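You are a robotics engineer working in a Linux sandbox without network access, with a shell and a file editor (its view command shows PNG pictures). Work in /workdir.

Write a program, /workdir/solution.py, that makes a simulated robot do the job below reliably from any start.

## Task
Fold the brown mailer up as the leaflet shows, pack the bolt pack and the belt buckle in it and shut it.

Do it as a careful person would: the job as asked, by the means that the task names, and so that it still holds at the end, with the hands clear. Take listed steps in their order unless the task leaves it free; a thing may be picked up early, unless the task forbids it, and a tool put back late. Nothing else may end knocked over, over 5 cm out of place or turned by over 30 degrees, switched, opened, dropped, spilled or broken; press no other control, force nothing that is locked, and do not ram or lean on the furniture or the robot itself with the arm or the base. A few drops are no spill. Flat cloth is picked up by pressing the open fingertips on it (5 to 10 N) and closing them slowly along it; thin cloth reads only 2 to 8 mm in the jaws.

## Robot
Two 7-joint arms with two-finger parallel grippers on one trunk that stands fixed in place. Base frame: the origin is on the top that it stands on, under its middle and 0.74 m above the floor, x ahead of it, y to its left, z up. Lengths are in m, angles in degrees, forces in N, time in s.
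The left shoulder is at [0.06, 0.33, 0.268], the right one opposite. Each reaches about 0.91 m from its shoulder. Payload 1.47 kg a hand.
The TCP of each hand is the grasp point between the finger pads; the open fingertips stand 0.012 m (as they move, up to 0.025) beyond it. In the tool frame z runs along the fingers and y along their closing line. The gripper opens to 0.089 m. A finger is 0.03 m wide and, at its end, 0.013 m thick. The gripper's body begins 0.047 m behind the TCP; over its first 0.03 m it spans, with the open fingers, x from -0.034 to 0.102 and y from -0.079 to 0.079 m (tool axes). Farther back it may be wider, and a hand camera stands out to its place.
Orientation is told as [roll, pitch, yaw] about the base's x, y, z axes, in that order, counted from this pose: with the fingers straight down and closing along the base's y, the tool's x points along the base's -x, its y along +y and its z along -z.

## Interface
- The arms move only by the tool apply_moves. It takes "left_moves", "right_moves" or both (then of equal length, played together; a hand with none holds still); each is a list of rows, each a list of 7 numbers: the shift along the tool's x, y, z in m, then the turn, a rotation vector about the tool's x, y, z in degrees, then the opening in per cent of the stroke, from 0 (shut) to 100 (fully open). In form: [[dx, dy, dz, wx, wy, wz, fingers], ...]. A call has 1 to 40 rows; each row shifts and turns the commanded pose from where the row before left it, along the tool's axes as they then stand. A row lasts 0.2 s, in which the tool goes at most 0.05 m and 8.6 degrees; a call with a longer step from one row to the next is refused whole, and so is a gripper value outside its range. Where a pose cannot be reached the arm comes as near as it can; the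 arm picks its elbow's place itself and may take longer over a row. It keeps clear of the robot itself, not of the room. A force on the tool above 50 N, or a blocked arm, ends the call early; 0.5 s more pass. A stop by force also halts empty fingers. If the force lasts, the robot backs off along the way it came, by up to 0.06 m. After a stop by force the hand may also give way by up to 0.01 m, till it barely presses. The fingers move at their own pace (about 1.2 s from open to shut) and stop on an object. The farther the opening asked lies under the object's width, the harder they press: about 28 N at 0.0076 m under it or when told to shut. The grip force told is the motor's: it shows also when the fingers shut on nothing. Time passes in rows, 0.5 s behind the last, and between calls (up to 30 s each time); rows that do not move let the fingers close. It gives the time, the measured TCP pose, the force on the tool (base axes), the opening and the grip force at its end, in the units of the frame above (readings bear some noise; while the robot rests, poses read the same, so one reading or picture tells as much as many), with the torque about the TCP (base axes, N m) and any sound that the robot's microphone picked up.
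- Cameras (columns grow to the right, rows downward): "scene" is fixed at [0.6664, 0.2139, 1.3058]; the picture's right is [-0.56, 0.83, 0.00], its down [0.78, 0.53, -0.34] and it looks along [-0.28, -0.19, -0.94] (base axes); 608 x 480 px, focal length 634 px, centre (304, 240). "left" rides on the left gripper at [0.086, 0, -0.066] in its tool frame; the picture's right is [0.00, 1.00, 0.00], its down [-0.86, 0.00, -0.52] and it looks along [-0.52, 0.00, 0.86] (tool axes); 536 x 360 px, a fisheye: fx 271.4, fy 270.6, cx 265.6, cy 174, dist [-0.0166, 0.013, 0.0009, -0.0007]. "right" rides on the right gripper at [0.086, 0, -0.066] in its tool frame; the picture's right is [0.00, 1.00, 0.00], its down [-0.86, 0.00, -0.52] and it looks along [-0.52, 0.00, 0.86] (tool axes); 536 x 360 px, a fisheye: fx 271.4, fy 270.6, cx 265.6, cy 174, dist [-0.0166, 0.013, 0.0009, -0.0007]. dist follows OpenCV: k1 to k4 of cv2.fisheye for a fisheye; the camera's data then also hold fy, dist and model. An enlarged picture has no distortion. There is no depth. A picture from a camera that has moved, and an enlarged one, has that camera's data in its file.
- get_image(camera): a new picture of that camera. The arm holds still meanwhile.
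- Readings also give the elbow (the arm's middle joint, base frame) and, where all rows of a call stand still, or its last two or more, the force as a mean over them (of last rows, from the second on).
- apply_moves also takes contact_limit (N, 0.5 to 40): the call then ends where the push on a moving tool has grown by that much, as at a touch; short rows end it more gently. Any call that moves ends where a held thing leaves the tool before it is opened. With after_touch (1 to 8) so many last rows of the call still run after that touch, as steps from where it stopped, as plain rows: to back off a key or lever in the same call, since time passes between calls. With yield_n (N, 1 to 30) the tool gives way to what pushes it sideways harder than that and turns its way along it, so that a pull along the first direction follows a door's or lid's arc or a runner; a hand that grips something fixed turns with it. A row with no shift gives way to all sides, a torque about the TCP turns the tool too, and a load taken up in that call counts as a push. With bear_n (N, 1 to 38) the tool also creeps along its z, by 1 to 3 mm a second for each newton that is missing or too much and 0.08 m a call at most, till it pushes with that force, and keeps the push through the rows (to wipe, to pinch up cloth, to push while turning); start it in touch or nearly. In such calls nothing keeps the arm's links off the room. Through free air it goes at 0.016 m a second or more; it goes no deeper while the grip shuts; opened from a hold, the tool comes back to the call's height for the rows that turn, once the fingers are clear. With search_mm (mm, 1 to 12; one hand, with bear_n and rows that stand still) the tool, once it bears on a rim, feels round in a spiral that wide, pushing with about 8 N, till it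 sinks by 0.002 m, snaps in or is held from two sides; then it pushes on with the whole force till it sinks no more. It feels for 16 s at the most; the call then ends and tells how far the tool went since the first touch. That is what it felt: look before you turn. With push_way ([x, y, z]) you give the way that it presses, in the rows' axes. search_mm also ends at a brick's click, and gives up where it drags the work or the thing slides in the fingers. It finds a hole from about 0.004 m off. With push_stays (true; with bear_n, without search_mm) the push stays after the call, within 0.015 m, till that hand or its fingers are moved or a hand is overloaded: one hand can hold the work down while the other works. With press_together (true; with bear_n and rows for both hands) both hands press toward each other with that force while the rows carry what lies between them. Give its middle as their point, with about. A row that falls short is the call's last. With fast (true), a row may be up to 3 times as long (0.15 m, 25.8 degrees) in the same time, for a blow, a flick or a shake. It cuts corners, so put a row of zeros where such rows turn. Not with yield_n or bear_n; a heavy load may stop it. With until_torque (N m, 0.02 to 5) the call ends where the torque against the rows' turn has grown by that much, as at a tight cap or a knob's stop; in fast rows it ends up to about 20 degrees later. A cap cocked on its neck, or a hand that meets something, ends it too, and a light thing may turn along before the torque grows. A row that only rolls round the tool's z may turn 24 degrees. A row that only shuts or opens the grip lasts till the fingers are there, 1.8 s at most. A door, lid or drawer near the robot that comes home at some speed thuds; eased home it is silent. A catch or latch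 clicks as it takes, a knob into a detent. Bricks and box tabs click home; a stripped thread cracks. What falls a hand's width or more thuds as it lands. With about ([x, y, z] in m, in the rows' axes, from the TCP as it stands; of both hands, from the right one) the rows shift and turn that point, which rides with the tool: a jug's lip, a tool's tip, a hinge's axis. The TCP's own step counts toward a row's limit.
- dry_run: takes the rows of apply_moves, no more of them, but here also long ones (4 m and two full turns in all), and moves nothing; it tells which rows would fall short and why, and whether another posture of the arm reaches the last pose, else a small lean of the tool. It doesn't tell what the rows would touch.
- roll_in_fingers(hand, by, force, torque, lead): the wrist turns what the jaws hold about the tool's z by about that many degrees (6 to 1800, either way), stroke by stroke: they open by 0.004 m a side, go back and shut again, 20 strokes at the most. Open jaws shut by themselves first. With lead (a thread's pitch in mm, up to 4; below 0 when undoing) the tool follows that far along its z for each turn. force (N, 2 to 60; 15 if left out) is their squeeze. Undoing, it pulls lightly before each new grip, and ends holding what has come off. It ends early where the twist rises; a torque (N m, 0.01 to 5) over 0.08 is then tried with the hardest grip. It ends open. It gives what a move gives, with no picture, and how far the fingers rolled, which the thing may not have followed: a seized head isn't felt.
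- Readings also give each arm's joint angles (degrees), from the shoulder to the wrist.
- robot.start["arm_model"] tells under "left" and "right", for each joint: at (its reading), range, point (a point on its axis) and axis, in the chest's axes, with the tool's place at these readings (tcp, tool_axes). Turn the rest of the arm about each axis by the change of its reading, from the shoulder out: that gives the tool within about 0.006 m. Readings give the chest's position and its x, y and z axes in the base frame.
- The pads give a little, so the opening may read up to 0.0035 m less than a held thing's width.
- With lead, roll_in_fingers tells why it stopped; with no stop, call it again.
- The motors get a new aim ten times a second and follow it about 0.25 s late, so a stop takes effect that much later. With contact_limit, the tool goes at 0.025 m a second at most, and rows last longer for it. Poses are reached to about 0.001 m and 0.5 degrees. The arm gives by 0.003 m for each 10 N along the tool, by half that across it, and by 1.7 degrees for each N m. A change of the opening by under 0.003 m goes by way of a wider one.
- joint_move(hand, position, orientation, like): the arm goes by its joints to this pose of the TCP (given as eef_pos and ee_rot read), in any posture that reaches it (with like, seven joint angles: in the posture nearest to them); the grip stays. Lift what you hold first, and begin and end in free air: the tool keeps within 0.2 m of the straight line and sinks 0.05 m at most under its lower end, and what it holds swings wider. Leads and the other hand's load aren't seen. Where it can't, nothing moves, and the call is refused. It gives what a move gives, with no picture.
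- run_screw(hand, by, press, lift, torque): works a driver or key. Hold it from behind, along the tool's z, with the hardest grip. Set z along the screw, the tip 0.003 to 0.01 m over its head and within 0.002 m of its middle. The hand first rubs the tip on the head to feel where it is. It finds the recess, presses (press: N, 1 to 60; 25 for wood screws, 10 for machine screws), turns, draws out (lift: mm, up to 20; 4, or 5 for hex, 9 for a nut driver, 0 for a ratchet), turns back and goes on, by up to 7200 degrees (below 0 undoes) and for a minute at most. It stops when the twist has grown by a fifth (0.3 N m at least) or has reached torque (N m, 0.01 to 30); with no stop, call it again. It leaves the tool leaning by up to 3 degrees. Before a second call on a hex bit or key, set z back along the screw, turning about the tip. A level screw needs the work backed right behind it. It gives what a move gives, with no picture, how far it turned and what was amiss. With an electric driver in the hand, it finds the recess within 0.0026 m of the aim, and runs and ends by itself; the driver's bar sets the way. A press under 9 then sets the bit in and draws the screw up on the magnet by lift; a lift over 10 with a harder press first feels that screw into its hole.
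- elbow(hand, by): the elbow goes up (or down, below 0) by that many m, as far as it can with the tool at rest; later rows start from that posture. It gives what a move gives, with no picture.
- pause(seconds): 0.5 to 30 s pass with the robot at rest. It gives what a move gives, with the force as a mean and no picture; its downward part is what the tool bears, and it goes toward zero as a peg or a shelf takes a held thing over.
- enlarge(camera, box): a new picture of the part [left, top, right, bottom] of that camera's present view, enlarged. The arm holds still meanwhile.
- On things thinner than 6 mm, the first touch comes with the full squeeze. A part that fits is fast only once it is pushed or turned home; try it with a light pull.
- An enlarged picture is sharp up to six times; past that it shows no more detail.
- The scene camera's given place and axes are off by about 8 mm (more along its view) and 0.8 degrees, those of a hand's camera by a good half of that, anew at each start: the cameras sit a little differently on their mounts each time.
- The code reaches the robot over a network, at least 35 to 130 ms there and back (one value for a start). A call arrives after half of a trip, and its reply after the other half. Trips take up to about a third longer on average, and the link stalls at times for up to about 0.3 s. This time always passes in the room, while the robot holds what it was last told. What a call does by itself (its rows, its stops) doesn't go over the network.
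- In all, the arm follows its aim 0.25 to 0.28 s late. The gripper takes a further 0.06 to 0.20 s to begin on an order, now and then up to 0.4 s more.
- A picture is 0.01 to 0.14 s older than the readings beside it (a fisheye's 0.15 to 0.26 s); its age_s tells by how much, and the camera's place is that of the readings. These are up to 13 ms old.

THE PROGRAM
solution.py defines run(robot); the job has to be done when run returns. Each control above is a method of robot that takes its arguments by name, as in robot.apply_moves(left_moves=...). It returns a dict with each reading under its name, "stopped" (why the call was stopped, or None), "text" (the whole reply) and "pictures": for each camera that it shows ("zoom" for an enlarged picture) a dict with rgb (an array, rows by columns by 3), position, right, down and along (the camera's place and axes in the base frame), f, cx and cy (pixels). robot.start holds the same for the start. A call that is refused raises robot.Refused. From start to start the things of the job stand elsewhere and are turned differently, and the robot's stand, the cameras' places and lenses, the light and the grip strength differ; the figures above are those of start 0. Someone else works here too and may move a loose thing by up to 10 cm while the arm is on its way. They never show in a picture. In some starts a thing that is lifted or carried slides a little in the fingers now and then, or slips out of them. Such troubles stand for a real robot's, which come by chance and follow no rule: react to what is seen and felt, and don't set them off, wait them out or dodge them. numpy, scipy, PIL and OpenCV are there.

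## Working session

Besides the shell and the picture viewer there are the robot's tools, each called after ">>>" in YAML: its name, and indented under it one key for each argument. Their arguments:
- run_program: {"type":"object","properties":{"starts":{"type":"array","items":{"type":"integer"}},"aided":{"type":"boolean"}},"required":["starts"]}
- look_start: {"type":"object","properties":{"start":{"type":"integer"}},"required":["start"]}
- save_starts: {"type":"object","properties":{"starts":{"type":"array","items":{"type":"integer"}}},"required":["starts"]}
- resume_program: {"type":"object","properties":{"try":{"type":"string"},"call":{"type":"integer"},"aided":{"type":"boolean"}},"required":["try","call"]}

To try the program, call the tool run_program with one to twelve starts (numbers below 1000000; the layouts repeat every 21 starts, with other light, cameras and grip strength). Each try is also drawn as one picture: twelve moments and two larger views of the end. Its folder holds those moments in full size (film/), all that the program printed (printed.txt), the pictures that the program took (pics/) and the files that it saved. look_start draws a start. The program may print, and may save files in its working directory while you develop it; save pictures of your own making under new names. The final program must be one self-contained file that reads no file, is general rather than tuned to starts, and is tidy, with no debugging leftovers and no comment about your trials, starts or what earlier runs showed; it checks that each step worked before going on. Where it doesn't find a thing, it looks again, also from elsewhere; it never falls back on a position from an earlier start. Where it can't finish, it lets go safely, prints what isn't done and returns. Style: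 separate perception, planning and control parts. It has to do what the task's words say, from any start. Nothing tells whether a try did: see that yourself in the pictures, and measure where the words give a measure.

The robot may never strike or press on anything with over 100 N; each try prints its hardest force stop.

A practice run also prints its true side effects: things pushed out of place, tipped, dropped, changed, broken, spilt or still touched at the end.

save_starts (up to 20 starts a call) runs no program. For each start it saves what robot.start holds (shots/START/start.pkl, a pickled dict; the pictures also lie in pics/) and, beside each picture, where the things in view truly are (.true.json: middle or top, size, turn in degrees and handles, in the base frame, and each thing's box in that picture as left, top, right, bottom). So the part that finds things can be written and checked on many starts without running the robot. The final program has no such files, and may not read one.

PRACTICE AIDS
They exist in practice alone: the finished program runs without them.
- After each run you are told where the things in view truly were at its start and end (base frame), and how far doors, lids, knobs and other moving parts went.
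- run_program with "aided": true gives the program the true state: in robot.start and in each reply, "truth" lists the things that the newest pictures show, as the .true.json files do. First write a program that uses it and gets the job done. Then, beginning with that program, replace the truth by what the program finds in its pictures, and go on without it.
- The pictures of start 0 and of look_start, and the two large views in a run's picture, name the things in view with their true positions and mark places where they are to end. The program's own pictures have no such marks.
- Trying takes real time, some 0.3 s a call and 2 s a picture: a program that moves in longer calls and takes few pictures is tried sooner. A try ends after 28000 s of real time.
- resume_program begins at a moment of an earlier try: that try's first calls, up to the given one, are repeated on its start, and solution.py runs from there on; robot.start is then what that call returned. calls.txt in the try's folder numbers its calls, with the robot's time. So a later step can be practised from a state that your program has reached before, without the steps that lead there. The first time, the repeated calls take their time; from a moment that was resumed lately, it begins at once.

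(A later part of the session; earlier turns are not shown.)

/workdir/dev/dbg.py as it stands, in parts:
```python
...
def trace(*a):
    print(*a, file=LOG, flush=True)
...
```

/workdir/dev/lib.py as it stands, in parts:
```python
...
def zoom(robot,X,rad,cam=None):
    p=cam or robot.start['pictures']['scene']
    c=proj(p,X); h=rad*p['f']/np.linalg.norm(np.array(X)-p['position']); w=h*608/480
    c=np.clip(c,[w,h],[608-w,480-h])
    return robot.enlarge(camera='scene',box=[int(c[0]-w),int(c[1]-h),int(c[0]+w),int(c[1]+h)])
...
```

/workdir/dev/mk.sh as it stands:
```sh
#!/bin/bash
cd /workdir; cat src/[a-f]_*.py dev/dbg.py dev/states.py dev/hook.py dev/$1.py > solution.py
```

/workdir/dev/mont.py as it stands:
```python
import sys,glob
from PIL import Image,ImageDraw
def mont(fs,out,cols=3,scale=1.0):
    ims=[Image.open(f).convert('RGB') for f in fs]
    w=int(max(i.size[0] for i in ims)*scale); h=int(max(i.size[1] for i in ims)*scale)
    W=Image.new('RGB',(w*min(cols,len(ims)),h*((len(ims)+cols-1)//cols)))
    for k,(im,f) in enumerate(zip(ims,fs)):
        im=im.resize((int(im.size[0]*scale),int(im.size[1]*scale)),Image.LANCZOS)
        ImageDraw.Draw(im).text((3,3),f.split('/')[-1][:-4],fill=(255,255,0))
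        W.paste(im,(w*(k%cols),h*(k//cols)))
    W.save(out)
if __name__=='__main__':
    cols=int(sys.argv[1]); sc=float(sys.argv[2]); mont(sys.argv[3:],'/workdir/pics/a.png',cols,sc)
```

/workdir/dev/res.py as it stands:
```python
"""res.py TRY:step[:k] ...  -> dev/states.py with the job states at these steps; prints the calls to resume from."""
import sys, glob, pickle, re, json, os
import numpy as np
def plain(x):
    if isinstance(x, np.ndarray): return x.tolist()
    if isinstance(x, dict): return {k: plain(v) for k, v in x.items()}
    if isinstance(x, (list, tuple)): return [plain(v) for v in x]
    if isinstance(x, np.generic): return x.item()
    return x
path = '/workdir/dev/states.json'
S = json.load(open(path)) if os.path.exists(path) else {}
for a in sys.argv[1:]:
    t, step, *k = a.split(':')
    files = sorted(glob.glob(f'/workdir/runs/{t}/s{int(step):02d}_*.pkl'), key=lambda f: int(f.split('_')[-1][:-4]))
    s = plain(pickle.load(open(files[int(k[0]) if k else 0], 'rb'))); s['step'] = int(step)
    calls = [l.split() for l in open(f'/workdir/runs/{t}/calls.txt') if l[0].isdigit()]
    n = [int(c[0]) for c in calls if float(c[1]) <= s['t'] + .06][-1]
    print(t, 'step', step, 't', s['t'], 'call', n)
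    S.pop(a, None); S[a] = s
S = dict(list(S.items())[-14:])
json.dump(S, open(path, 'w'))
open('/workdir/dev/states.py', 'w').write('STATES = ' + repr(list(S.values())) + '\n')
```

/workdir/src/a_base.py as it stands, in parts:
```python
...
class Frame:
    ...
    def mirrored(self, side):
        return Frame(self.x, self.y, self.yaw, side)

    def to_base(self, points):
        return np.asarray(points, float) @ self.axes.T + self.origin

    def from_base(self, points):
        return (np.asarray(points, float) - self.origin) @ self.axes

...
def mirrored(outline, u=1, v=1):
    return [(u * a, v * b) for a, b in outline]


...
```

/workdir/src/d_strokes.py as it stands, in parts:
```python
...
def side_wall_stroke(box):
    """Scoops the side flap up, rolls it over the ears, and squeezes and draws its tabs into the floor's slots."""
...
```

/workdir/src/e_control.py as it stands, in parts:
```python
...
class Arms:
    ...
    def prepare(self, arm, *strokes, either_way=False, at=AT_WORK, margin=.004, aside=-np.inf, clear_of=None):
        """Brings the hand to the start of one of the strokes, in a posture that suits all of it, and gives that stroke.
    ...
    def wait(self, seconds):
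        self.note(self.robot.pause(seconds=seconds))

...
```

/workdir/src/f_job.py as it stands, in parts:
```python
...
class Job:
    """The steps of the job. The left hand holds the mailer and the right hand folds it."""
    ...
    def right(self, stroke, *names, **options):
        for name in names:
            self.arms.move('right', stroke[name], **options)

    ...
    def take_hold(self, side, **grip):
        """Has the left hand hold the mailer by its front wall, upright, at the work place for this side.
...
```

```bash
cd /workdir && for s in 0 1 3 5 9 12 14 17; do echo "== $s"; grep -E "roll_wall|heard" runs/048_start$s/log.txt | grep -v prepare | cut -c1-170 | head -26; done
```

```text
== 0
  t302 r roll_wall<f approach F[0 0 0] w0.0002 M0.296,-0.045,-61 row=4 rwt=2 
  t306 r roll_wall<f lift F[ 1 -1  0] w0.0340 M0.296,-0.045,-61 riw=4 row=87 rwt=4 
  t308 r roll_wall<f bend F[ 2 -2  4] w0.0282 M0.296,-0.044,-61 rbe=91 riw=10 row=90 rwt=46 
  t310 r roll_wall<f crease F[ 0 -5 15] w0.0188 M0.296,-0.044,-61 riw=7 rwt=98 
  t318 r roll_wall<f roll F[-2  1  2] w0.0343 M0.296,-0.045,-61 riw=54 
  t320 r roll_wall<f squeeze F[ 0  0 -4] w0.0094 M0.296,-0.046,-61 tilt2 riw=110 rwt=70 
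  t322 r roll_wall<f draw F[-7 -5 23] w0.0098 M0.297,-0.044,-61 riw=103 rwt=77 
    heard: click, click
  t325 r roll_wall<f release F[ 1 -2  0] w0.0300 M0.296,-0.045,-61 riw=99 rwt=80 
  t328 r roll_wall<f press F[-9 -2 24] w0.0000 M0.296,-0.045,-61 riw=87 rwt=94 
  t329 r roll_wall<f leave F[ 0 -1  0] w0.0000 M0.296,-0.045,-61  
  t484 r roll_wall<f approach F[0 0 0] w0.0002 M0.276,-0.065,147 tilt1 low=3 lwt=2 
  t488 r roll_wall<f lift F[0 0 0] w0.0335 M0.276,-0.065,147 tilt1 lfe=90 liw=4 llw=-1 low=89 lwt=4 
  t490 r roll_wall<f bend F[ 2 -1  5] w0.0281 M0.275,-0.065,147 lbe=91 liw=10 lwt=48 
  t492 r roll_wall<f crease F[ 1 -4 15] w0.0184 M0.275,-0.065,147 lwt=95 
  t499 r roll_wall<f roll F[-1  1  0] w0.0341 M0.276,-0.065,147 bw=86 liw=52 lwt=99 
  t502 r roll_wall<f squeeze F[ 2 -2 -4] w0.0093 M0.276,-0.066,147 tilt1 liw=109 lwt=71 
  t505 r roll_wall<f draw F[-4 -7 21] w0.0093 M0.275,-0.064,147  
  t507 r roll_wall<f release F[0 0 0] w0.0305 M0.276,-0.065,147 liw=101 lwt=79 
    heard: click, click
  t510 r roll_wall<f press F[-8 -8 30] w0.0000 M0.276,-0.065,148 liw=86 lwt=95 
  t511 r roll_wall<f leave F[0 1 0] w0.0000 M0.276,-0.065,147  
== 1
  t344 r roll_wall<f approach F[1 0 0] w0.0000 M0.265,-0.066,-61 row=3 
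  t348 r roll_wall<f lift F[ 1 -1  0] w0.0339 M0.264,-0.066,-61 riw=4 row=87 rwt=5 
  t351 r roll_wall<f bend F[ 2 -4  5] w0.0282 M0.264,-0.065,-61 rbe=91 rfe=93 riw=10 row=90 rwt=38 
  t352 r roll_wall<f crease F[-1 -4 16] w0.0184 M0.264,-0.065,-61 riw=5 rwt=95 
  t360 r roll_wall<f roll F[ 1  0 14] w0.0440 M0.264,-0.069,-62 rfe=90 riw=61 rwt=99 
  t362 r roll_wall<f squeeze F[-4 11 -1] w0.0442 M0.266,-0.073,-62 riw=63 
  t364 r roll_wall<f draw F[-5 12 11] w0.0460 M0.266,-0.072,-62 tilt1  
  t367 r roll_wall<f release F[1 0 1] w0.0302 M0.265,-0.066,-61 bw=84 riw=38 row=58 rwt=64 
  t370 r roll_wall<f press F[-12  -2  35] w0.0000 M0.267,-0.066,-61 rbe=98 riw=55 rwt=62 
  t371 r roll_wall<f leave F[1 0 0] w0.0000 M0.264,-0.066,-61 rbe=88 riw=35 row=52 rwt=58 
  t375 r roll_wall<f again F[-2  0 15] w0.0398 M0.265,-0.067,-61 rbe=98 rfe=91 riw=50 rwt=69 
  t378 r roll_wall<f squeeze F[-1  0  1] w0.0332 M0.265,-0.066,-61 rbe=81 riw=45 row=40 rwt=72 
  t380 r roll_wall<f draw F[-10  -2  27] w0.0342 M0.266,-0.066,-61 rbe=86 riw=55 row=42 rwt=66 
  t382 r roll_wall<f release F[-1 -1 -1] w0.0363 M0.265,-0.067,-61 riw=19 row=71 rwt=30 
  t384 r roll_wall<f press F[ 1  1 -1] w0.0326 M0.264,-0.067,-61 riw=34 row=53 rwt=58 
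  t386 r roll_wall<f leave F[ 0 -2 -5] w0.0335 M0.266,-0.068,-61 tilt2 riw=13 row=82 rwt=13 
  t390 r roll_wall<f again F[0 0 1] w0.0340 M0.265,-0.065,-61 riw=45 row=10 rwt=66 
  t393 r roll_wall<f squeeze F[-2  2  0] w0.0033 M0.265,-0.066,-61 rfe=88 row=20 
  t395 r roll_wall<f draw F[-5 -2 15] w0.0033 M0.266,-0.065,-60 bw=91 riw=47 row=14 rwt=72 
  t398 r roll_wall<f release F[ 0 -1  0] w0.0299 M0.265,-0.066,-61 bw=86 riw=34 row=26 rwt=45 
  t401 r roll_wall<f press F[0 0 0] w0.0002 M0.264,-0.066,-61  
  t402 r roll_wall<f leave F[0 0 0] w0.0002 M0.265,-0.066,-61  
  t406 r roll_wall<f again F[0 0 0] w0.0340 M0.265,-0.066,-61  
  t422 r roll_wall<f approach F[0 0 1] w0.0002 M0.265,-0.066,-61  
  t426 r roll_wall<f lift F[ 0 -1  0] w0.0339 M0.264,-0.066,-61 riw=40 row=27 rwt=60 
  t429 r roll_wall<f bend F[ 0 -4  8] w0.0283 M0.264,-0.065,-61 rbe=97 riw=45 row=39 rwt=76 
== 3
  t344 r roll_wall<f approach F[0 0 0] w0.0001 M0.263,-0.067,-61 riw=2 row=4 rwt=2 
  t348 r roll_wall<f lift F[-1 -1  0] w0.0340 M0.263,-0.067,-61 riw=4 row=89 rwt=4 
  t350 r roll_wall<f bend F[ 2 -2  4] w0.0280 M0.262,-0.067,-61 rbe=91 rfe=95 riw=11 row=91 rwt=46 
  t353 r roll_wall<f crease F[-2  1  8] w0.0212 M0.263,-0.067,-61 bw=82 rbe=89 rfe=92 riw=37 row=87 rwt=82 
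  t360 r roll_wall<f roll F[-2  2  1] w0.0340 M0.263,-0.068,-61 riw=66 row=89 rwt=86 
  t362 r roll_wall<f squeeze F[ 3 -2 -6] w0.0095 M0.263,-0.068,-61 tilt2 rfe=90 riw=111 rwt=69 
  t364 r roll_wall<f draw F[-3 -6 14] w0.0095 M0.263,-0.066,-60 riw=109 rwt=71 
  t367 r roll_wall<f release F[0 1 0] w0.0297 M0.263,-0.067,-61 riw=107 
    heard: click, click
  t370 r roll_wall<f press F[-8 -3 27] w0.0000 M0.263,-0.067,-61 riw=97 rwt=83 
  t371 r roll_wall<f leave F[ 0 -1  0] w0.0000 M0.262,-0.067,-61  
  t521 r roll_wall<f approach F[0 1 0] w0.0000 M0.226,-0.086,147 tilt1 liw=2 low=4 lwt=2 
  t526 r roll_wall<f lift F[ 1 -1  0] w0.0343 M0.226,-0.086,147 tilt1 liw=4 low=89 lwt=5 
  t528 r roll_wall<f bend F[ 3 -1  4] w0.0288 M0.225,-0.086,147 liw=10 lwt=51 
  t530 r roll_wall<f crease F[ 1 -3 18] w0.0197 M0.225,-0.086,147 liw=13 lwt=90 
  t537 r roll_wall<f roll F[-1  0  1] w0.0344 M0.226,-0.086,147 bw=86 liw=52 lwt=98 
  t539 r roll_wall<f squeeze F[ 4 -3 -6] w0.0095 M0.226,-0.087,147 tilt1 liw=109 lwt=71 
    heard: click, click
  t541 r roll_wall<f draw F[ 0 -4 15] w0.0095 M0.225,-0.085,147 liw=100 lwt=80 
  t544 r roll_wall<f release F[0 0 0] w0.0298 M0.226,-0.086,147  
  t546 r roll_wall<f press F[-6  4  5] w0.0000 M0.229,-0.088,148 tilt1 liw=94 lwt=86 
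  t548 r roll_wall<f leave F[0 0 0] w0.0000 M0.226,-0.086,147  
== 5
  t309 r roll_wall<f approach F[ 0 -1  0] w0.0002 M0.295,-0.067,-61 row=4 rwt=2 
  t314 r roll_wall<f lift F[1 0 0] w0.0339 M0.295,-0.067,-61 rbe=89 riw=4 row=88 rwt=5 
  t316 r roll_wall<f bend F[ 1 -3  5] w0.0279 M0.295,-0.066,-61 rbe=92 riw=10 row=90 rwt=45 
  t318 r roll_wall<f crease F[-2  2  6] w0.0211 M0.296,-0.068,-61 rbe=90 riw=17 rwt=97 
  t325 r roll_wall<f roll F[-1  2  1] w0.0345 M0.295,-0.068,-61 rfe=90 riw=53 rwt=99 
  t327 r roll_wall<f squeeze F[ 1 -3 -7] w0.0096 M0.296,-0.068,-61 tilt2 riw=109 rwt=71 
  t330 r roll_wall<f draw F[-5 -6 22] w0.0096 M0.296,-0.066,-61 riw=103 rwt=77 
  t332 r roll_wall<f release F[0 0 0] w0.0301 M0.295,-0.067,-61 riw=99 rwt=80 
    heard: click, click
  t335 r roll_wall<f press F[-7 -2 25] w0.0000 M0.297,-0.066,-61 riw=86 rwt=94 
  t336 r roll_wall<f leave F[ 0  0 -1] w0.0000 M0.295,-0.068,-61  
  t483 r roll_wall<f approach F[ 0 -1  0] w0.0002 M0.277,-0.085,147 tilt1 low=3 
  t488 r roll_wall<f lift F[ 1 -1  0] w0.0339 M0.277,-0.085,147 tilt1 liw=4 low=89 lwt=5 
  t490 r roll_wall<f bend F[ 2 -2  4] w0.0282 M0.276,-0.084,147 tilt1 lbe=91 liw=10 lwt=49 
  t491 r roll_wall<f crease F[ 0 -5 18] w0.0189 M0.276,-0.084,147 lwt=94 
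  t498 r roll_wall<f roll F[0 1 1] w0.0336 M0.277,-0.085,147 tilt1 bw=86 liw=54 lwt=99 
  t501 r roll_wall<f squeeze F[ 1 -2 -4] w0.0098 M0.277,-0.085,147 tilt1 liw=109 lwt=71 
  t503 r roll_wall<f draw F[-2 -6 20] w0.0098 M0.277,-0.084,148 liw=107 lwt=73 
  t506 r roll_wall<f release F[0 0 1] w0.0306 M0.277,-0.084,147 tilt1 liw=100 lwt=79 
    heard: click, click
  t508 r roll_wall<f press F[-8 -7 27] w0.0000 M0.277,-0.084,148 tilt1 liw=86 lwt=94 
  t510 r roll_wall<f leave F[0 0 0] w0.0000 M0.277,-0.084,147 tilt1  
== 9
  t315 r roll_wall<f approach F[0 0 0] w0.0002 M0.297,-0.066,-60 row=4 rwt=2 
  t320 r roll_wall<f lift F[0 1 0] w0.0343 M0.297,-0.066,-60 riw=4 row=89 rwt=5 
  t322 r roll_wall<f bend F[ 1 -2  4] w0.0281 M0.297,-0.065,-60 rbe=91 riw=10 rwt=52 
  t323 r roll_wall<f crease F[-2 -3 15] w0.0181 M0.297,-0.065,-60 rwt=99 
  t330 r roll_wall<f roll F[0 1 2] w0.0342 M0.297,-0.066,-60 riw=52 
  t333 r roll_wall<f squeeze F[ 1 -1 -7] w0.0094 M0.297,-0.066,-60 tilt2 riw=110 rwt=70 
    heard: click, click
  t335 r roll_wall<f draw F[-3 -6 16] w0.0094 M0.297,-0.065,-60 riw=100 rwt=80 
  t338 r roll_wall<f release F[ 0 -1  0] w0.0294 M0.297,-0.066,-60  
  t340 r roll_wall<f press F[-9 -4 26] w0.0000 M0.298,-0.065,-60 riw=86 rwt=95 
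  t342 r roll_wall<f leave F[0 0 0] w0.0000 M0.297,-0.066,-60  
  t494 r roll_wall<f approach F[ 0 -1  0] w0.0000 M0.277,-0.083,147 tilt1 low=3 
  t499 r roll_wall<f lift F[1 0 0] w0.0339 M0.277,-0.083,147 lbe=89 liw=4 low=89 lwt=4 
  t501 r roll_wall<f bend F[ 1 -2  5] w0.0279 M0.277,-0.083,147 lbe=91 liw=10 lwt=43 
  t503 r roll_wall<f crease F[-2 -7 19] w0.0195 M0.277,-0.083,147 lwt=95 
  t510 r roll_wall<f roll F[-3 -7 19] w0.0444 M0.280,-0.082,148 bw=86 lfe=90 liw=61 lwt=99 
  t512 r roll_wall<f squeeze F[-7  5  0] w0.0446 M0.283,-0.085,148 liw=63 
  t514 r roll_wall<f draw F[-9 -1 13] w0.0461 M0.283,-0.083,148  
  t518 r roll_wall<f release F[0 0 0] w0.0297 M0.278,-0.083,147 tilt2 lbe=87 liw=39 low=61 lwt=66 
  t520 r roll_wall<f press F[-8 -8 38] w0.0001 M0.278,-0.082,148 lbe=90 liw=57 low=54 lwt=61 
  t522 r roll_wall<f leave F[ 0 -1  0] w0.0001 M0.278,-0.083,147 tilt1 lbe=87 liw=35 low=52 lwt=58 
  t525 r roll_wall<f again F[2 0 6] w0.0388 M0.277,-0.083,147 lbe=102 lfe=102 liw=46 low=49 lwt=73 
  t528 r roll_wall<f squeeze F[1 2 0] w0.0342 M0.277,-0.083,147 tilt1 lbe=82 lfe=92 liw=43 low=41 
  t530 r roll_wall<f draw F[-5 -3 22] w0.0354 M0.277,-0.083,147 lbe=86 liw=52 lwt=70 
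  t532 r roll_wall<f release F[ 1  1 -2] w0.0358 M0.277,-0.084,147 tilt1 liw=19 low=71 lwt=29 
  t535 r roll_wall<f press F[2 3 0] w0.0331 M0.277,-0.083,147 tilt1 liw=34 low=54 lwt=57 
== 12
  t334 r roll_wall<f approach F[ 0 -2 -1] w0.0000 M0.296,-0.067,-61 row=4 rwt=2 
  t339 r roll_wall<f lift F[0 0 0] w0.0340 M0.296,-0.067,-61 rbe=90 riw=4 row=90 rwt=5 
  t341 r roll_wall<f bend F[ 2 -3  4] w0.0279 M0.296,-0.067,-61 rbe=92 riw=11 rwt=49 
  t343 r roll_wall<f crease F[-1 -3 14] w0.0184 M0.296,-0.067,-61 riw=9 rwt=99 
  t350 r roll_wall<f roll F[-1  1  2] w0.0339 M0.296,-0.068,-61 riw=52 
  t352 r roll_wall<f squeeze F[ 3 -2 -6] w0.0098 M0.295,-0.068,-61 tilt2 rfe=90 riw=111 rwt=69 
  t354 r roll_wall<f draw F[-3 -4 15] w0.0098 M0.296,-0.066,-61 riw=103 rwt=77 
  t357 r roll_wall<f release F[ 0 -1  0] w0.0300 M0.296,-0.068,-61 riw=99 rwt=80 
    heard: click, click
  t360 r roll_wall<f press F[-8  0 24] w0.0002 M0.297,-0.067,-61 riw=86 rwt=95 
  t361 r roll_wall<f leave F[0 0 0] w0.0002 M0.296,-0.068,-61  
  t508 r roll_wall<f approach F[0 1 0] w0.0000 M0.275,-0.087,147 tilt1 low=3 
  t512 r roll_wall<f lift F[ 0 -1  1] w0.0341 M0.274,-0.087,147 tilt1 liw=4 llw=-1 low=89 lwt=4 
  t514 r roll_wall<f bend F[ 2 -1  6] w0.0286 M0.274,-0.087,147 tilt1 lbe=91 liw=9 lwt=54 
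  t516 r roll_wall<f crease F[ 0 -3 17] w0.0192 M0.274,-0.087,147 fw=90 liw=6 lwt=94 
  t523 r roll_wall<f roll F[-3 -5 18] w0.0450 M0.277,-0.085,148 tilt1 bw=86 liw=50 lwt=99 
  t526 r roll_wall<f squeeze F[-5  4  0] w0.0450 M0.279,-0.089,148 liw=60 
  t528 r roll_wall<f draw F[-9  1 13] w0.0451 M0.280,-0.087,148 tilt1 liw=62 
  t531 r roll_wall<f release F[0 1 1] w0.0302 M0.276,-0.090,147 tilt5 lfe=88 liw=36 low=76 lwt=69 
  t533 r roll_wall<f press F[-6 -9 34] w0.0001 M0.274,-0.087,147 tilt1 lfe=90 liw=39 low=90 lwt=99 
  t535 r roll_wall<f leave F[0 0 1] w0.0001 M0.274,-0.088,147 tilt2 fw=88 lfe=88 liw=33 low=53 lwt=60 
  t538 r roll_wall<f again F[-1  0 13] w0.0390 M0.272,-0.088,147 tilt1 lbe=103 lfe=103 liw=46 low=49 lwt=72 
  t541 r roll_wall<f squeeze F[1 3 0] w0.0351 M0.272,-0.089,147 tilt1 lbe=82 lfe=88 liw=44 low=42 
  t543 r roll_wall<f draw F[-5 -2 27] w0.0364 M0.273,-0.089,147 tilt1 liw=55 lwt=66 
  t545 r roll_wall<f release F[ 1  0 -2] w0.0364 M0.274,-0.088,147 tilt2 lbe=88 liw=16 low=74 lwt=28 
  t548 r roll_wall<f press F[1 2 0] w0.0347 M0.273,-0.089,147 tilt2 liw=32 low=55 lwt=59 
== 14
  t296 r roll_wall<f approach F[ 0 -1  0] w0.0001 M0.293,-0.065,-61 row=3 rwt=2 
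  t300 r roll_wall<f lift F[ 1 -1  0] w0.0337 M0.293,-0.065,-61 riw=4 row=87 rwt=5 
  t303 r roll_wall<f bend F[ 2 -2  4] w0.0281 M0.293,-0.065,-61 rbe=91 riw=10 row=90 rwt=46 
  t305 r roll_wall<f crease F[-2 -6 16] w0.0185 M0.293,-0.065,-61 rwt=93 
  t312 r roll_wall<f roll F[0 0 1] w0.0340 M0.294,-0.066,-61 bw=86 riw=54 rwt=99 
  t314 r roll_wall<f squeeze F[ 0 -1 -6] w0.0094 M0.294,-0.066,-61 tilt2 riw=110 rwt=70 
  t316 r roll_wall<f draw F[-8 -4 20] w0.0094 M0.294,-0.065,-60 riw=108 rwt=72 
  t319 r roll_wall<f release F[0 0 1] w0.0305 M0.293,-0.065,-61 riw=100 rwt=79 
    heard: click, click
  t322 r roll_wall<f press F[-9 -4 26] w0.0000 M0.294,-0.065,-61 riw=86 rwt=94 
  t323 r roll_wall<f leave F[0 0 0] w0.0000 M0.293,-0.066,-61  
  t473 r roll_wall<f approach F[ 1 -1 -1] w0.0000 M0.276,-0.086,147 tilt1 low=3 
  t477 r roll_wall<f lift F[ 0 -1  1] w0.0341 M0.276,-0.086,147 tilt1 liw=4 low=87 lwt=4 
  t479 r roll_wall<f bend F[ 1 -2  5] w0.0279 M0.276,-0.085,147 tilt1 lbe=91 liw=10 low=90 lwt=49 
  t481 r roll_wall<f crease F[ 1 -6 18] w0.0181 M0.276,-0.085,147 liw=8 lwt=94 
  t488 r roll_wall<f roll F[-2  1  1] w0.0345 M0.277,-0.086,148 tilt1 bw=86 liw=54 lwt=99 
  t490 r roll_wall<f squeeze F[ 0 -3 -6] w0.0095 M0.277,-0.087,148 tilt1 liw=109 lwt=71 
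  t492 r roll_wall<f draw F[-3 -5 18] w0.0092 M0.277,-0.085,148 tilt1  
  t495 r roll_wall<f release F[ 0  0 -1] w0.0303 M0.276,-0.085,147 tilt1 liw=100 lwt=79 
    heard: click, click
  t498 r roll_wall<f press F[-7 -6 27] w0.0000 M0.276,-0.085,148 tilt1 liw=86 lwt=94 
  t499 r roll_wall<f leave F[0 1 0] w0.0000 M0.276,-0.085,147 tilt1  
== 17
  t313 r roll_wall<f approach F[0 0 0] w0.0000 M0.296,-0.026,-61 row=4 rwt=2 
  t317 r roll_wall<f lift F[0 0 0] w0.0341 M0.296,-0.026,-61 riw=4 row=88 rwt=5 
  t320 r roll_wall<f bend F[ 3 -2  5] w0.0284 M0.296,-0.026,-61 rbe=91 riw=11 row=90 rwt=49 
  t321 r roll_wall<f crease F[ 0 -2 12] w0.0178 M0.296,-0.026,-61 rwt=99 
  t328 r roll_wall<f roll F[0 1 2] w0.0343 M0.297,-0.027,-61 riw=52 
  t331 r roll_wall<f squeeze F[ 1 -2 -5] w0.0098 M0.297,-0.027,-61 tilt2 riw=110 rwt=71 
  t333 r roll_wall<f draw F[-9 -7 23] w0.0098 M0.297,-0.025,-61 riw=107 rwt=73 
  t336 r roll_wall<f release F[0 0 0] w0.0307 M0.296,-0.026,-61 riw=100 rwt=80 
    heard: click, click
  t338 r roll_wall<f press F[-8 -4 25] w0.0000 M0.297,-0.026,-61 riw=86 rwt=95 
  t340 r roll_wall<f leave F[0 0 1] w0.0000 M0.296,-0.026,-61  
  t488 r roll_wall<f approach F[1 0 0] w0.0000 M0.275,-0.048,147 tilt1 low=3 lwt=2 
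  t493 r roll_wall<f lift F[ 2 -1  1] w0.0341 M0.275,-0.048,147 tilt1 liw=4 low=89 lwt=4 
  t495 r roll_wall<f bend F[ 2 -2  5] w0.0282 M0.274,-0.047,147 tilt1 liw=10 lwt=56 
  t496 r roll_wall<f crease F[ 1 -3 15] w0.0188 M0.274,-0.047,147 liw=12 lwt=95 
  t504 r roll_wall<f roll F[0 0 2] w0.0345 M0.275,-0.048,147 tilt1 bw=86 liw=52 lwt=99 
  t506 r roll_wall<f squeeze F[ 2 -1 -6] w0.0094 M0.275,-0.048,147 tilt1 liw=109 lwt=71 
  t508 r roll_wall<f draw F[ 0 -6 19] w0.0094 M0.274,-0.046,148 lwt=73 
  t511 r roll_wall<f release F[0 0 0] w0.0303 M0.275,-0.047,147 tilt1 liw=100 lwt=79 
    heard: click, click
  t514 r roll_wall<f press F[-5 -8 28] w0.0001 M0.275,-0.047,147 tilt1 liw=86 lwt=95 
  t515 r roll_wall<f leave F[0 0 0] w0.0001 M0.275,-0.047,147 tilt1  
```

```bash
cd /workdir && export OMP_NUM_THREADS=1 OPENBLAS_NUM_THREADS=1 && python dev/res.py 048_start1:6 048_start12:10 048_start9:10 && cat > dev/e17.py <<'EOF'

def roll_wall(self, side):
    self.take_hold(side)
    box = self.box.mirrored(side)
    stroke = self.arms.prepare('right', side_wall_stroke(box))
    self.right(stroke, 'approach', 'lift')
    self.right(stroke, 'bend', 'crease', step=.004)
    self.arms.wait(4)
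    self.right(stroke, 'roll', step=.006)
    r = self.arms.reply
    trace('tip', box.from_base(r['right_eef_pos']), 'aim', box.from_base(self.arms.aim['right'].p), r['right_grasp_force'], r['right_wrist_torque'])
    self.arms.robot.get_image(camera='right'); self.arms.robot.get_image(camera='left')
    zoom(self.arms.robot, box.to_base((.08, 0, .05)), .09)
    raise SystemExit
Job.roll_wall = roll_wall
_run = run
def run(robot):
    try: _run(robot)
    except SystemExit: pass
EOF
dev/mk.sh e17
```

```text
048_start1 step 6 t 332.9 call 157
048_start12 step 10 t 501.0 call 226
048_start9 step 10 t 486.7 call 215
```

>>> resume_program:
  try: "048_start1"
  call: 157
  aided: true

```text
start 1: the program ran to its end; ended at 362 s after 13 calls; force stops 0; side effects: kit box front is still touched; kit box right inner is still touched; picture: runs/049_start1/film.png
truly, at the start (base frame, m): brown mailer middle [0.176, -0.11, 0.002], turned 68.0 degrees; bolt pack middle [0.2, -0.4, 0.009], turned -128.0 degrees; brown mailer inside top [0.172, -0.108, 0.003], turned 68.0 degrees; belt buckle middle [0.044, 0.187, 0.011], turned 123.0 degrees; push rivet middle [0.01, -0.677, 0.017], turned -90.0 degrees; heater key middle [0.085, -0.685, 0.014], turned 78.0 degrees; push rivet middle [0.01, -0.633, 0.017], turned -90.0 degrees; switch slider middle [0.155, -0.685, 0.017], turned 90.0 degrees; fan key middle [0.085, -0.627, 0.014], turned 74.0 degrees; rivet block middle [0.01, -0.655, 0.009], turned 90.0 degrees; brown mailer right front ear middle [0.299, -0.035, 0.002], turned to -0.0 degrees (shut 90.0, open 0.0); switch slider middle [0.155, -0.627, 0.017], turned 96.0 degrees; memory key middle [0.23, -0.685, 0.014], turned 90.0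 degrees; relay middle [0.085, -0.57, 0.008], turned 90.0 degrees; circuit board middle [0.0, -0.9, 0.021], turned 90.0 degrees; brown mailer right wall top middle [0.235, 0.039, 0.002], turned to 0.0 degrees (shut 90.0, open 0.0)
truly, at the end (base frame, m): brown mailer middle [0.265, -0.066, 0.002], turned -61.0 degrees; bolt pack middle [0.2, -0.4, 0.009], turned -128.0 degrees; brown mailer inside top [0.269, -0.064, 0.003], turned -61.0 degrees; belt buckle middle [0.044, 0.187, 0.011], turned 123.0 degrees; brown mailer right inner wall middle [0.3, -0.129, 0.036], turned to 53.2 degrees (shut 90.0, open 0.0); brown mailer right outer wall middle [0.31, -0.148, 0.033], turned to 90.2 degrees (shut 90.0, open 0.0); brown mailer right wall top middle [0.308, -0.144, 0.064], turned to 98.8 degrees (shut 90.0, open 0.0); brown mailer right back ear middle [0.338, -0.129, 0.033], turned to 89.8 degrees (shut 90.0, open 0.0); brown mailer front wall middle [0.215, -0.093, 0.033], turned to 89.6 degrees (shut 90.0, open 0.0); brown mailer left front ear middle [0.16, 0.007, 0.032], turned to 0.0 degrees (shut 90.0, open 0.0); brown mailer back wall middle [0.317, -0.038, 0.033], turned to 86.0 degrees (shut 90.0, open 0.0); brown mailer right lid wing middle [0.373, -0.127, 0.119], turned to 0.0 degrees (shut 90.0, open 0.0); brown mailer left outer wall middle [0.205, 0.044, 0.002], turned to 0.1 degrees (shut 90.0, open 0.0); brown mailer lid middle [0.322, -0.034, 0.119], turned to -0.7 degrees (shut 90.0, open 0.0); brown mailer left wall top middle [0.188, 0.074, 0.002], turned to 0.0 degrees (shut 90.0, open 0.0); brown mailer left back ear middle [0.266, 0.065, 0.031], turned to -13.5 degrees (shut 90.0, open 0.0)
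truly, parts that move: brown mailer right front ear turns from 90 (shut) to 0 (open) degrees: -0 at the start, -0 to 153.5 on the way, 91.1 at the end; brown mailer right wall top turns from 90 (shut) to 0 (open) degrees: 0 at the start, 0 to 98.8 on the way, 98.8 at the end; brown mailer right outer wall turns from 90 (shut) to 0 (open) degrees: -0 at the start, -0 to 90.6 on the way, 90.2 at the end; brown mailer front wall turns from 90 (shut) to 0 (open) degrees: 0 at the start, -1.1 to 130.2 on the way, 89.6 at the end; brown mailer right inner wall turns from 90 (shut) to 0 (open) degrees: 0 at the start, 0 to 53.2 on the way, 53.2 at the end; brown mailer right back ear turns from 90 (shut) to 0 (open) degrees: 0 at the start, -29.7 to 149 on the way, 89.8 at the end; brown mailer left front ear turns from 90 (shut) to 0 (open) degrees: -0 at the start, -0 to -0 on the way, 0 at the end; brown mailer left outer wall turns from 90 (shut) to 0 (open) degrees: -0 at the start, -0 to 0.9 on the way, 0.1 at the end
```

```bash
cd /workdir && cat src/b_arm.py
```

```text
# ====================================================================== planning: the arms

# The right arm stretched upwards, from its shoulder; the left arm is its mirror image.
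JOINT_POINTS = np.array([[0, 0, 0], [0, 0, 0], [0, 0, .293], [.0525, 0, .293], [-.025, 0, .6355],
                         [-.025, 0, .6355], [-.101, 0, .7325]])
TCP_POINT, TCP_AXES = np.array([-.101, 0, .8825]), np.diag([-1., -1., 1.])
JOINT_LOW = np.array([-175, -116, -175, -3, -175, -95, -175.])
JOINT_HIGH = np.array([175, 118, 175, 181, 175, 178, 175.])
LEVERAGE = np.array([1, 1, 1, 1, .5, .7, .3])
SHOULDER = {'left': np.array([.06, .33, .268]), 'right': np.array([.06, -.33, .268])}
# Spheres that cover the links (link, x, y, z, radius) and the hand (x, y, z, radius in tool axes).
LINK_SPHERES = np.array([
    [0, 0, 0, -.22, .052], [0, 0, 0, -.15, .048], [1, 0, 0, -.07, .047], [1, 0, 0, 0, .047], [1, 0, .03, 0, .047],
    [2, 0, .08, 0, .047], [2, 0, .085, .06, .042], [2, 0, .075, .11, .047], [2, 0, .03, .14, .045],
    [2, 0, 0, .085, .057], [2, 0, 0, .12, .058], [2, 0, 0, .16, .053],
    [3, 0, 0, .21, .044], [3, .025, .005, .255, .043], [3, .0525, .02, .293, .045],
    [3, .0525, -.02, .293, .045], [4, .0525, -.085, .293, .048], [4, .015, -.09, .33, .048],
    [4, -.02, -.08, .37, .048], [4, -.025, -.02, .4, .042], [4, -.025, 0, .44, .04], [4, -.025, 0, .48, .04],
    [5, -.025, -.01, .5, .04], [5, -.025, -.045, .54, .032], [5, -.025, -.058, .59, .03],
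    [5, -.025, -.045, .6355, .04], [6, -.025, .015, .6355, .042], [6, -.06, .01, .6355, .042],
    [6, -.101, 0, .625, .042], [6, -.101, 0, .68, .04], [6, -.101, 0, .73, .04]])
HAND_SPHERES = np.array([
    [0, 0, -.115, .04], [0, .022, -.075, .032], [0, -.022, -.075, .032], [0, .07, -.053, .014],
    [0, -.07, -.053, .014], [0, .055, -.07, .014], [0, -.055, -.07, .014], [.088, 0, -.07, .018],
    [.06, 0, -.095, .012], [-.058, 0, -.1, .025], [0, 0, -.03, .025], [0, 0, .005, .018]])
RADIUS = np.r_[LINK_SPHERES[:, 4], HAND_SPHERES[:, 3]]
LINK = np.r_[LINK_SPHERES[:, 0], np.full(len(HAND_SPHERES), 7)].astype(int)
FINGER = np.arange(len(LINK)) >= len(LINK) - 2
# By how much the hand may come closer to each part than the arm may.
AT_WORK, AT_PACKING, AT_TABLE, IN_AIR = (dict(table=a, tray=b, lid=c) for a, b, c in ((1, 1, 1), (1, 1, .015), (1, 0, 0), (0, 0, 0)))


def handedness(arm):
    return -1 if arm == 'left' else 1


def chain(arm, joints):
    """Rotation and shift of each link for a batch of postures."""
    q = np.radians(np.atleast_2d(joints))
    R, t = np.empty((8, len(q), 3, 3)), np.empty((8, len(q), 3))
    R[0], t[0] = np.eye(3), SHOULDER[arm]
    for i in range(7):
        step, c, s = np.zeros((len(q), 3, 3)), np.cos(q[:, i]), np.sin(q[:, i])
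        a, b, s = (0, 1, s * handedness(arm)) if i % 2 == 0 else (2, 0, s)
        step[:, a, a], step[:, b, b], step[:, b, a], step[:, a, b], step[:, 3 - a - b, 3 - a - b] = c, c, s, -s, 1
        R[i + 1] = R[i] @ step
        t[i + 1] = t[i] + (R[i] - R[i + 1]) @ JOINT_POINTS[i]
    return R, t


def tool_pose(arm, joints):
    R, t = chain(arm, joints)
    return R[7] @ TCP_POINT + t[7], R[7] @ TCP_AXES


def solve(arm, hand, joints, rounds):
    """Least-motion inverse kinematics from a batch of postures; also tells which of them arrive."""
    q = np.array(np.atleast_2d(joints), float)
    for k in range(rounds + 1):
        R, t = chain(arm, q)
        tcp = R[7] @ TCP_POINT + t[7]
        miss = np.c_[hand.p - tcp, .3 * Rotation.from_matrix(hand.R @ (R[7] @ TCP_AXES).transpose(0, 2, 1)).as_rotvec()]
        worst = np.abs(miss).max(1)
        if k == rounds or worst.max() < 2e-4:
            return q, worst < 6e-4
        axes = np.stack([R[i][:, :, 1] if i % 2 else R[i][:, :, 2] * handedness(arm) for i in range(7)], 1)
        levers = tcp[:, None] - np.stack([R[i] @ JOINT_POINTS[i] + t[i] for i in range(7)], 1)
        J = np.concatenate([np.cross(axes, levers), .3 * axes], 2)
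        dq = (J @ np.linalg.solve(J.transpose(0, 2, 1) @ J + 1e-5 * np.eye(6), miss[..., None]))[..., 0]
        dq *= np.minimum(1, .4 / (np.abs(dq).max(1, keepdims=True) + 1e-9))
        q = np.clip(q + np.degrees(dq), JOINT_LOW, JOINT_HIGH)


def spheres(arm, joints):
    R, t = chain(arm, joints)
    centres = np.vstack([LINK_SPHERES[:, 1:4] * [1, handedness(arm), 1], TCP_POINT + HAND_SPHERES[:, :3] @ TCP_AXES.T])
    return np.einsum('knij,kj->nki', R[LINK], centres) + t[LINK].transpose(1, 0, 2)


def box_gap(centres, low, high):
    outside = np.maximum(np.asarray(low) - centres, centres - np.asarray(high))
    return np.linalg.norm(np.maximum(outside, 0), axis=-1) + np.minimum(outside.max(-1), 0)


def sphere_gap(a, radius_a, b, radius_b):
    square = (a * a).sum(-1)[:, :, None] + (b * b).sum(-1)[:, None] - 2 * a @ b.transpose(0, 2, 1)
    return (np.sqrt(np.maximum(square, 0)) - radius_a[:, None] - radius_b).min((1, 2))


class Room:
    """What the arms have to keep clear of, told from the table's front left corner."""

    def __init__(self, front=.37, end=.45):
        self.front, self.end = front, end
        self.fixed = [((front - .235, end + .02, -1), (front - .2, end + .06, 2)),        # shelf posts
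                      ((-1, end + .02, -1), (front - .585, end + .06, 2)),
                      ((-1, end + .02, .24), (front - .2, 2, .295)),                      # shelf boards and their load
                      ((-1, end + .04, -1), (front - .255, 2, .365)),
                      ((-1, end + .02, .695), (front - .2, 2, .76)),
                      ((-1, -2, -1), (front - .68, 2, 2)),                                # wall
                      ((-1, -.25, -1), (front - .47, .25, .33)),                          # leaflets
                      ((-1, -1.2, -1), (front - .42, end - .95, .33)),
                      ((-.02, -.02, -1), (.02, .02, 1.2)), ((-.07, -.035, -1), (.075, .035, .115))]   # trunk
        self.table = ((-1, -2, -.1), (front, end, .035))
        self.work = []         # the parts of the mailer: name, axes, origin and the corners of a box in these axes

    def depth_in_work(self, point):
        return max((-box_gap((point - origin) @ axes, *box) for _, axes, origin, box in self.work), default=0)

    def gaps(self, arm, joints, other, at=IN_AIR):
        """The clearance to each obstacle in each posture. Without a posture for the other arm, only its fixed column counts."""
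        c = spheres(arm, joints)
        moving, body = LINK >= 2, (LINK == 7) & ~FINGER
        steadiness = np.where(LINK == 2, 2, 1)        # close to the shoulder, half the clearance is as good
        gaps = [((box_gap(c, *box) - RADIUS) * steadiness)[:, moving].min(1) for box in self.fixed]
        gaps.append((box_gap(c[:, body], (-1, -2, -.04), (self.front, self.end, -.008)) - RADIUS[body]).min(1))
        for name, axes, origin, box in [('table', np.eye(3), 0, self.table)] + self.work:
            gaps.append((box_gap((c - origin) @ axes, *box) - RADIUS + at[name] * (LINK == 7))[:, LINK >= 3].min(1))
        for a, b in ((LINK >= 5, LINK <= 2), (LINK == 7, (LINK == 3) | (LINK == 4))):
            gaps.append(sphere_gap(c[:, a], RADIUS[a], c[:, b], RADIUS[b]))
        there, joints = (LINK <= 1, np.zeros(7)) if other is None else (LINK >= 0, other)
        gaps.append(sphere_gap(c[:, moving], RADIUS[moving], spheres(OTHER[arm], joints)[:, there], RADIUS[there]))
        return np.array(gaps)


def follow(arm, joints, path):
    """The postures along a path of the hand, for a batch of first postures."""
    track, arrived = [], True
    for hand in [path[0]] + between(path, .04, 14):
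        joints, good = solve(arm, hand, joints, 5)
        track.append(joints)
        arrived = arrived & good
    return np.array(track), arrived


def comfort(room, arm, track, other, at):
    """A length that grows with clearance and with the distance from joint limits and singular postures."""
    gap = room.gaps(arm, track.reshape(-1, 7), other, at).reshape(-1, *track.shape[:2]).min((0, 1))
    slack = np.minimum(track - JOINT_LOW, JOINT_HIGH - track) + [0, 0, 0, 12, 0, 0, 0]
    shoulder = np.hypot(track[..., 1], np.abs(track[..., 2]) - 90) - 12
    slack = np.min([slack.min(2), shoulder, track[..., 3] - 15, np.abs(track[..., 5])], (0, 1))
    return np.minimum(np.minimum(gap, .0016 * slack), .04)


def best_postures(room, arm, paths, now, other, at, tries=140):
    """(comfort, index of the path, first posture) for ways to work along one of the paths, the best first."""
    seeds = np.random.default_rng(0).uniform([-90, -50, -90, 60, -170, -70, -150], [110, 80, 150, 160, 170, 130, 150], (tries, 7))
    seeds[:tries // 2, 4] *= .35
    seeds[:tries // 2, 5] = 65
    seeds[0] = now
    found = []
    for index, path in enumerate(paths):
        first, good = solve(arm, path[0], seeds, 30)
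        if good.any():
            track, good = follow(arm, first[good], path)
            track = track[:, good]
            if good.any():
                found += [(c, index, q) for c, q in zip(comfort(room, arm, track, other, at), track[0])]
    return sorted(found, key=lambda f: 2.5e-5 * np.linalg.norm(f[2] - now) - f[0])


def route(room, arm, start, goal, other):
    """Postures through which straight joint moves lead clear from start to goal, or None. Grows a tree from each end."""
    ends = np.array([start, goal])
    end_gaps = room.gaps(arm, ends, other)[:, None]

    def free(a, b):
        lines = np.linspace(np.atleast_2d(a), np.atleast_2d(b), int(np.abs(b - a).max() / 3) + 3)
        postures = lines.reshape(-1, 7)
        tcp = tool_pose(arm, postures)[0].reshape(len(lines), -1, 3)
        direct = np.linalg.norm(tcp - np.linspace(tcp[0], tcp[-1], len(tcp)), axis=2) < .17
        high = tcp[..., 2] > np.minimum(tcp[0, :, 2], tcp[-1, :, 2]) - .04
        wanted = np.minimum(.027, (end_gaps - .002 + .0004 * cdist(postures, ends, 'chebyshev')).min(2))
        return (direct & high & (room.gaps(arm, postures, other) > wanted).all(0).reshape(len(lines), -1)).all(0)

    rng = np.random.default_rng(0)
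    branches = [[[start]], [[goal]]]
    way = [start, goal] if free(start, goal)[0] else None
    for k in range(600):
        if way:
            break
        grown, far = branches[k % 2], branches[1 - k % 2]
        tips, far_tips = (np.array([branch[-1] for branch in tree]) for tree in (grown, far))
        aims = np.r_[rng.choice(tips, 20), rng.choice(far_tips, 10)] + rng.normal(size=(30, 7)) * rng.uniform(5, 100, (30, 1))
        aims = np.clip(aims, JOINT_LOW + 8, JOINT_HIGH - 8)
        nearest = cdist(aims * LEVERAGE, tips * LEVERAGE).argmin(1)
        steps = aims - tips[nearest]
        new = tips[nearest] + steps * np.minimum(1, rng.uniform(8, 24, (30, 1)) / np.abs(steps).max(1, keepdims=True))
        good = free(tips[nearest], new)
        grown += [grown[i] + [tip] for i, tip in zip(nearest[good], new[good])]
        if good.any():
            apart = cdist(new[good] * LEVERAGE, far_tips * LEVERAGE)
            i, j = np.unravel_index(apart.argmin(), apart.shape)
            link = np.linspace(new[good][i], far_tips[j], int(apart.min() / 30) + 2)
            if free(link[:-1], link[1:]).all():
                way = (grown[i - len(apart)] + list(link[1:-1]) + far[j][::-1])[::-1 if k % 2 else 1]
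    if way is None:
        return None
    short, i = [], 0
    while i < len(way) - 1:
        i = next(j for j in range(len(way) - 1, i, -1) if j == i + 1 or free(way[i], way[j])[0])
        short.append(way[i])
    return short


def robot_spheres(reading):
    """Spheres that cover both arms and their fingers, as the readings tell them."""
    centres, radii = [], []
    for arm in OTHER:
        joints, half = reading[arm + '_joint angles'], reading[arm + '_gripper_width'] / 2 + .008
        (p,), (R,) = tool_pose(arm, joints)
        centres += [spheres(arm, joints)[0], p + np.array([(0, y, z) for y in (-half, half) for z in (.008, -.02)]) @ R.T]
        radii += [RADIUS + .004, np.full(4, .021)]
    return np.concatenate(centres), np.concatenate(radii)
```

```bash
cd /workdir && cat runs/049_start1/log.txt | cut -c1-200; ls runs/049_start1/pics; python dev/mont.py 2 1.4 $(ls runs/049_start1/pics/*.png | tail -3)
```

```text
RESUMED at 335.4 state 332.9 6
STEP 6 locking the first side wall t335 
  t343 r prepare<roll_wall  F[0 0 0] w0.0000 pack[0.2, -0.4, 0.009]y-128t0 buckle[0.044, 0.187, 0.011]y123t0 M0.265,-0.066,-61 bw=83 fw=90 lbe=-14 rfe=91 
  t343 r prepare roll_wall<f [-31  16  14 128  29  76 118]
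  t346 r roll_wall<f approach F[0 0 0] w0.0000 M0.265,-0.066,-61 rbe=89 row=3 rwt=2 
  t350 r roll_wall<f lift F[1 0 0] w0.0338 M0.265,-0.066,-61 riw=4 row=88 rwt=5 
  t353 r roll_wall<f bend F[ 2 -2  6] w0.0280 M0.264,-0.065,-61 rbe=92 rfe=95 riw=10 row=91 rwt=43 
  t354 r roll_wall<f crease F[-2 -5 22] w0.0190 M0.265,-0.065,-61 rwt=85 
  t362 r roll_wall<f roll F[0 1 2] w0.0348 M0.265,-0.066,-61 bw=86 rfe=91 riw=53 rwt=99 
tip [ 0.0801 -0.004   0.0475] aim [ 0.081  -0.0048  0.0459] 0.7 [0.02, 0.02, -0.01]
TROUBLE SystemExit()
191_right.json
191_right.png
202_right.json
202_right.png
203_left.json
203_left.png
204_scene.json
204_scene.png
205_zoom.json
205_zoom.png
```

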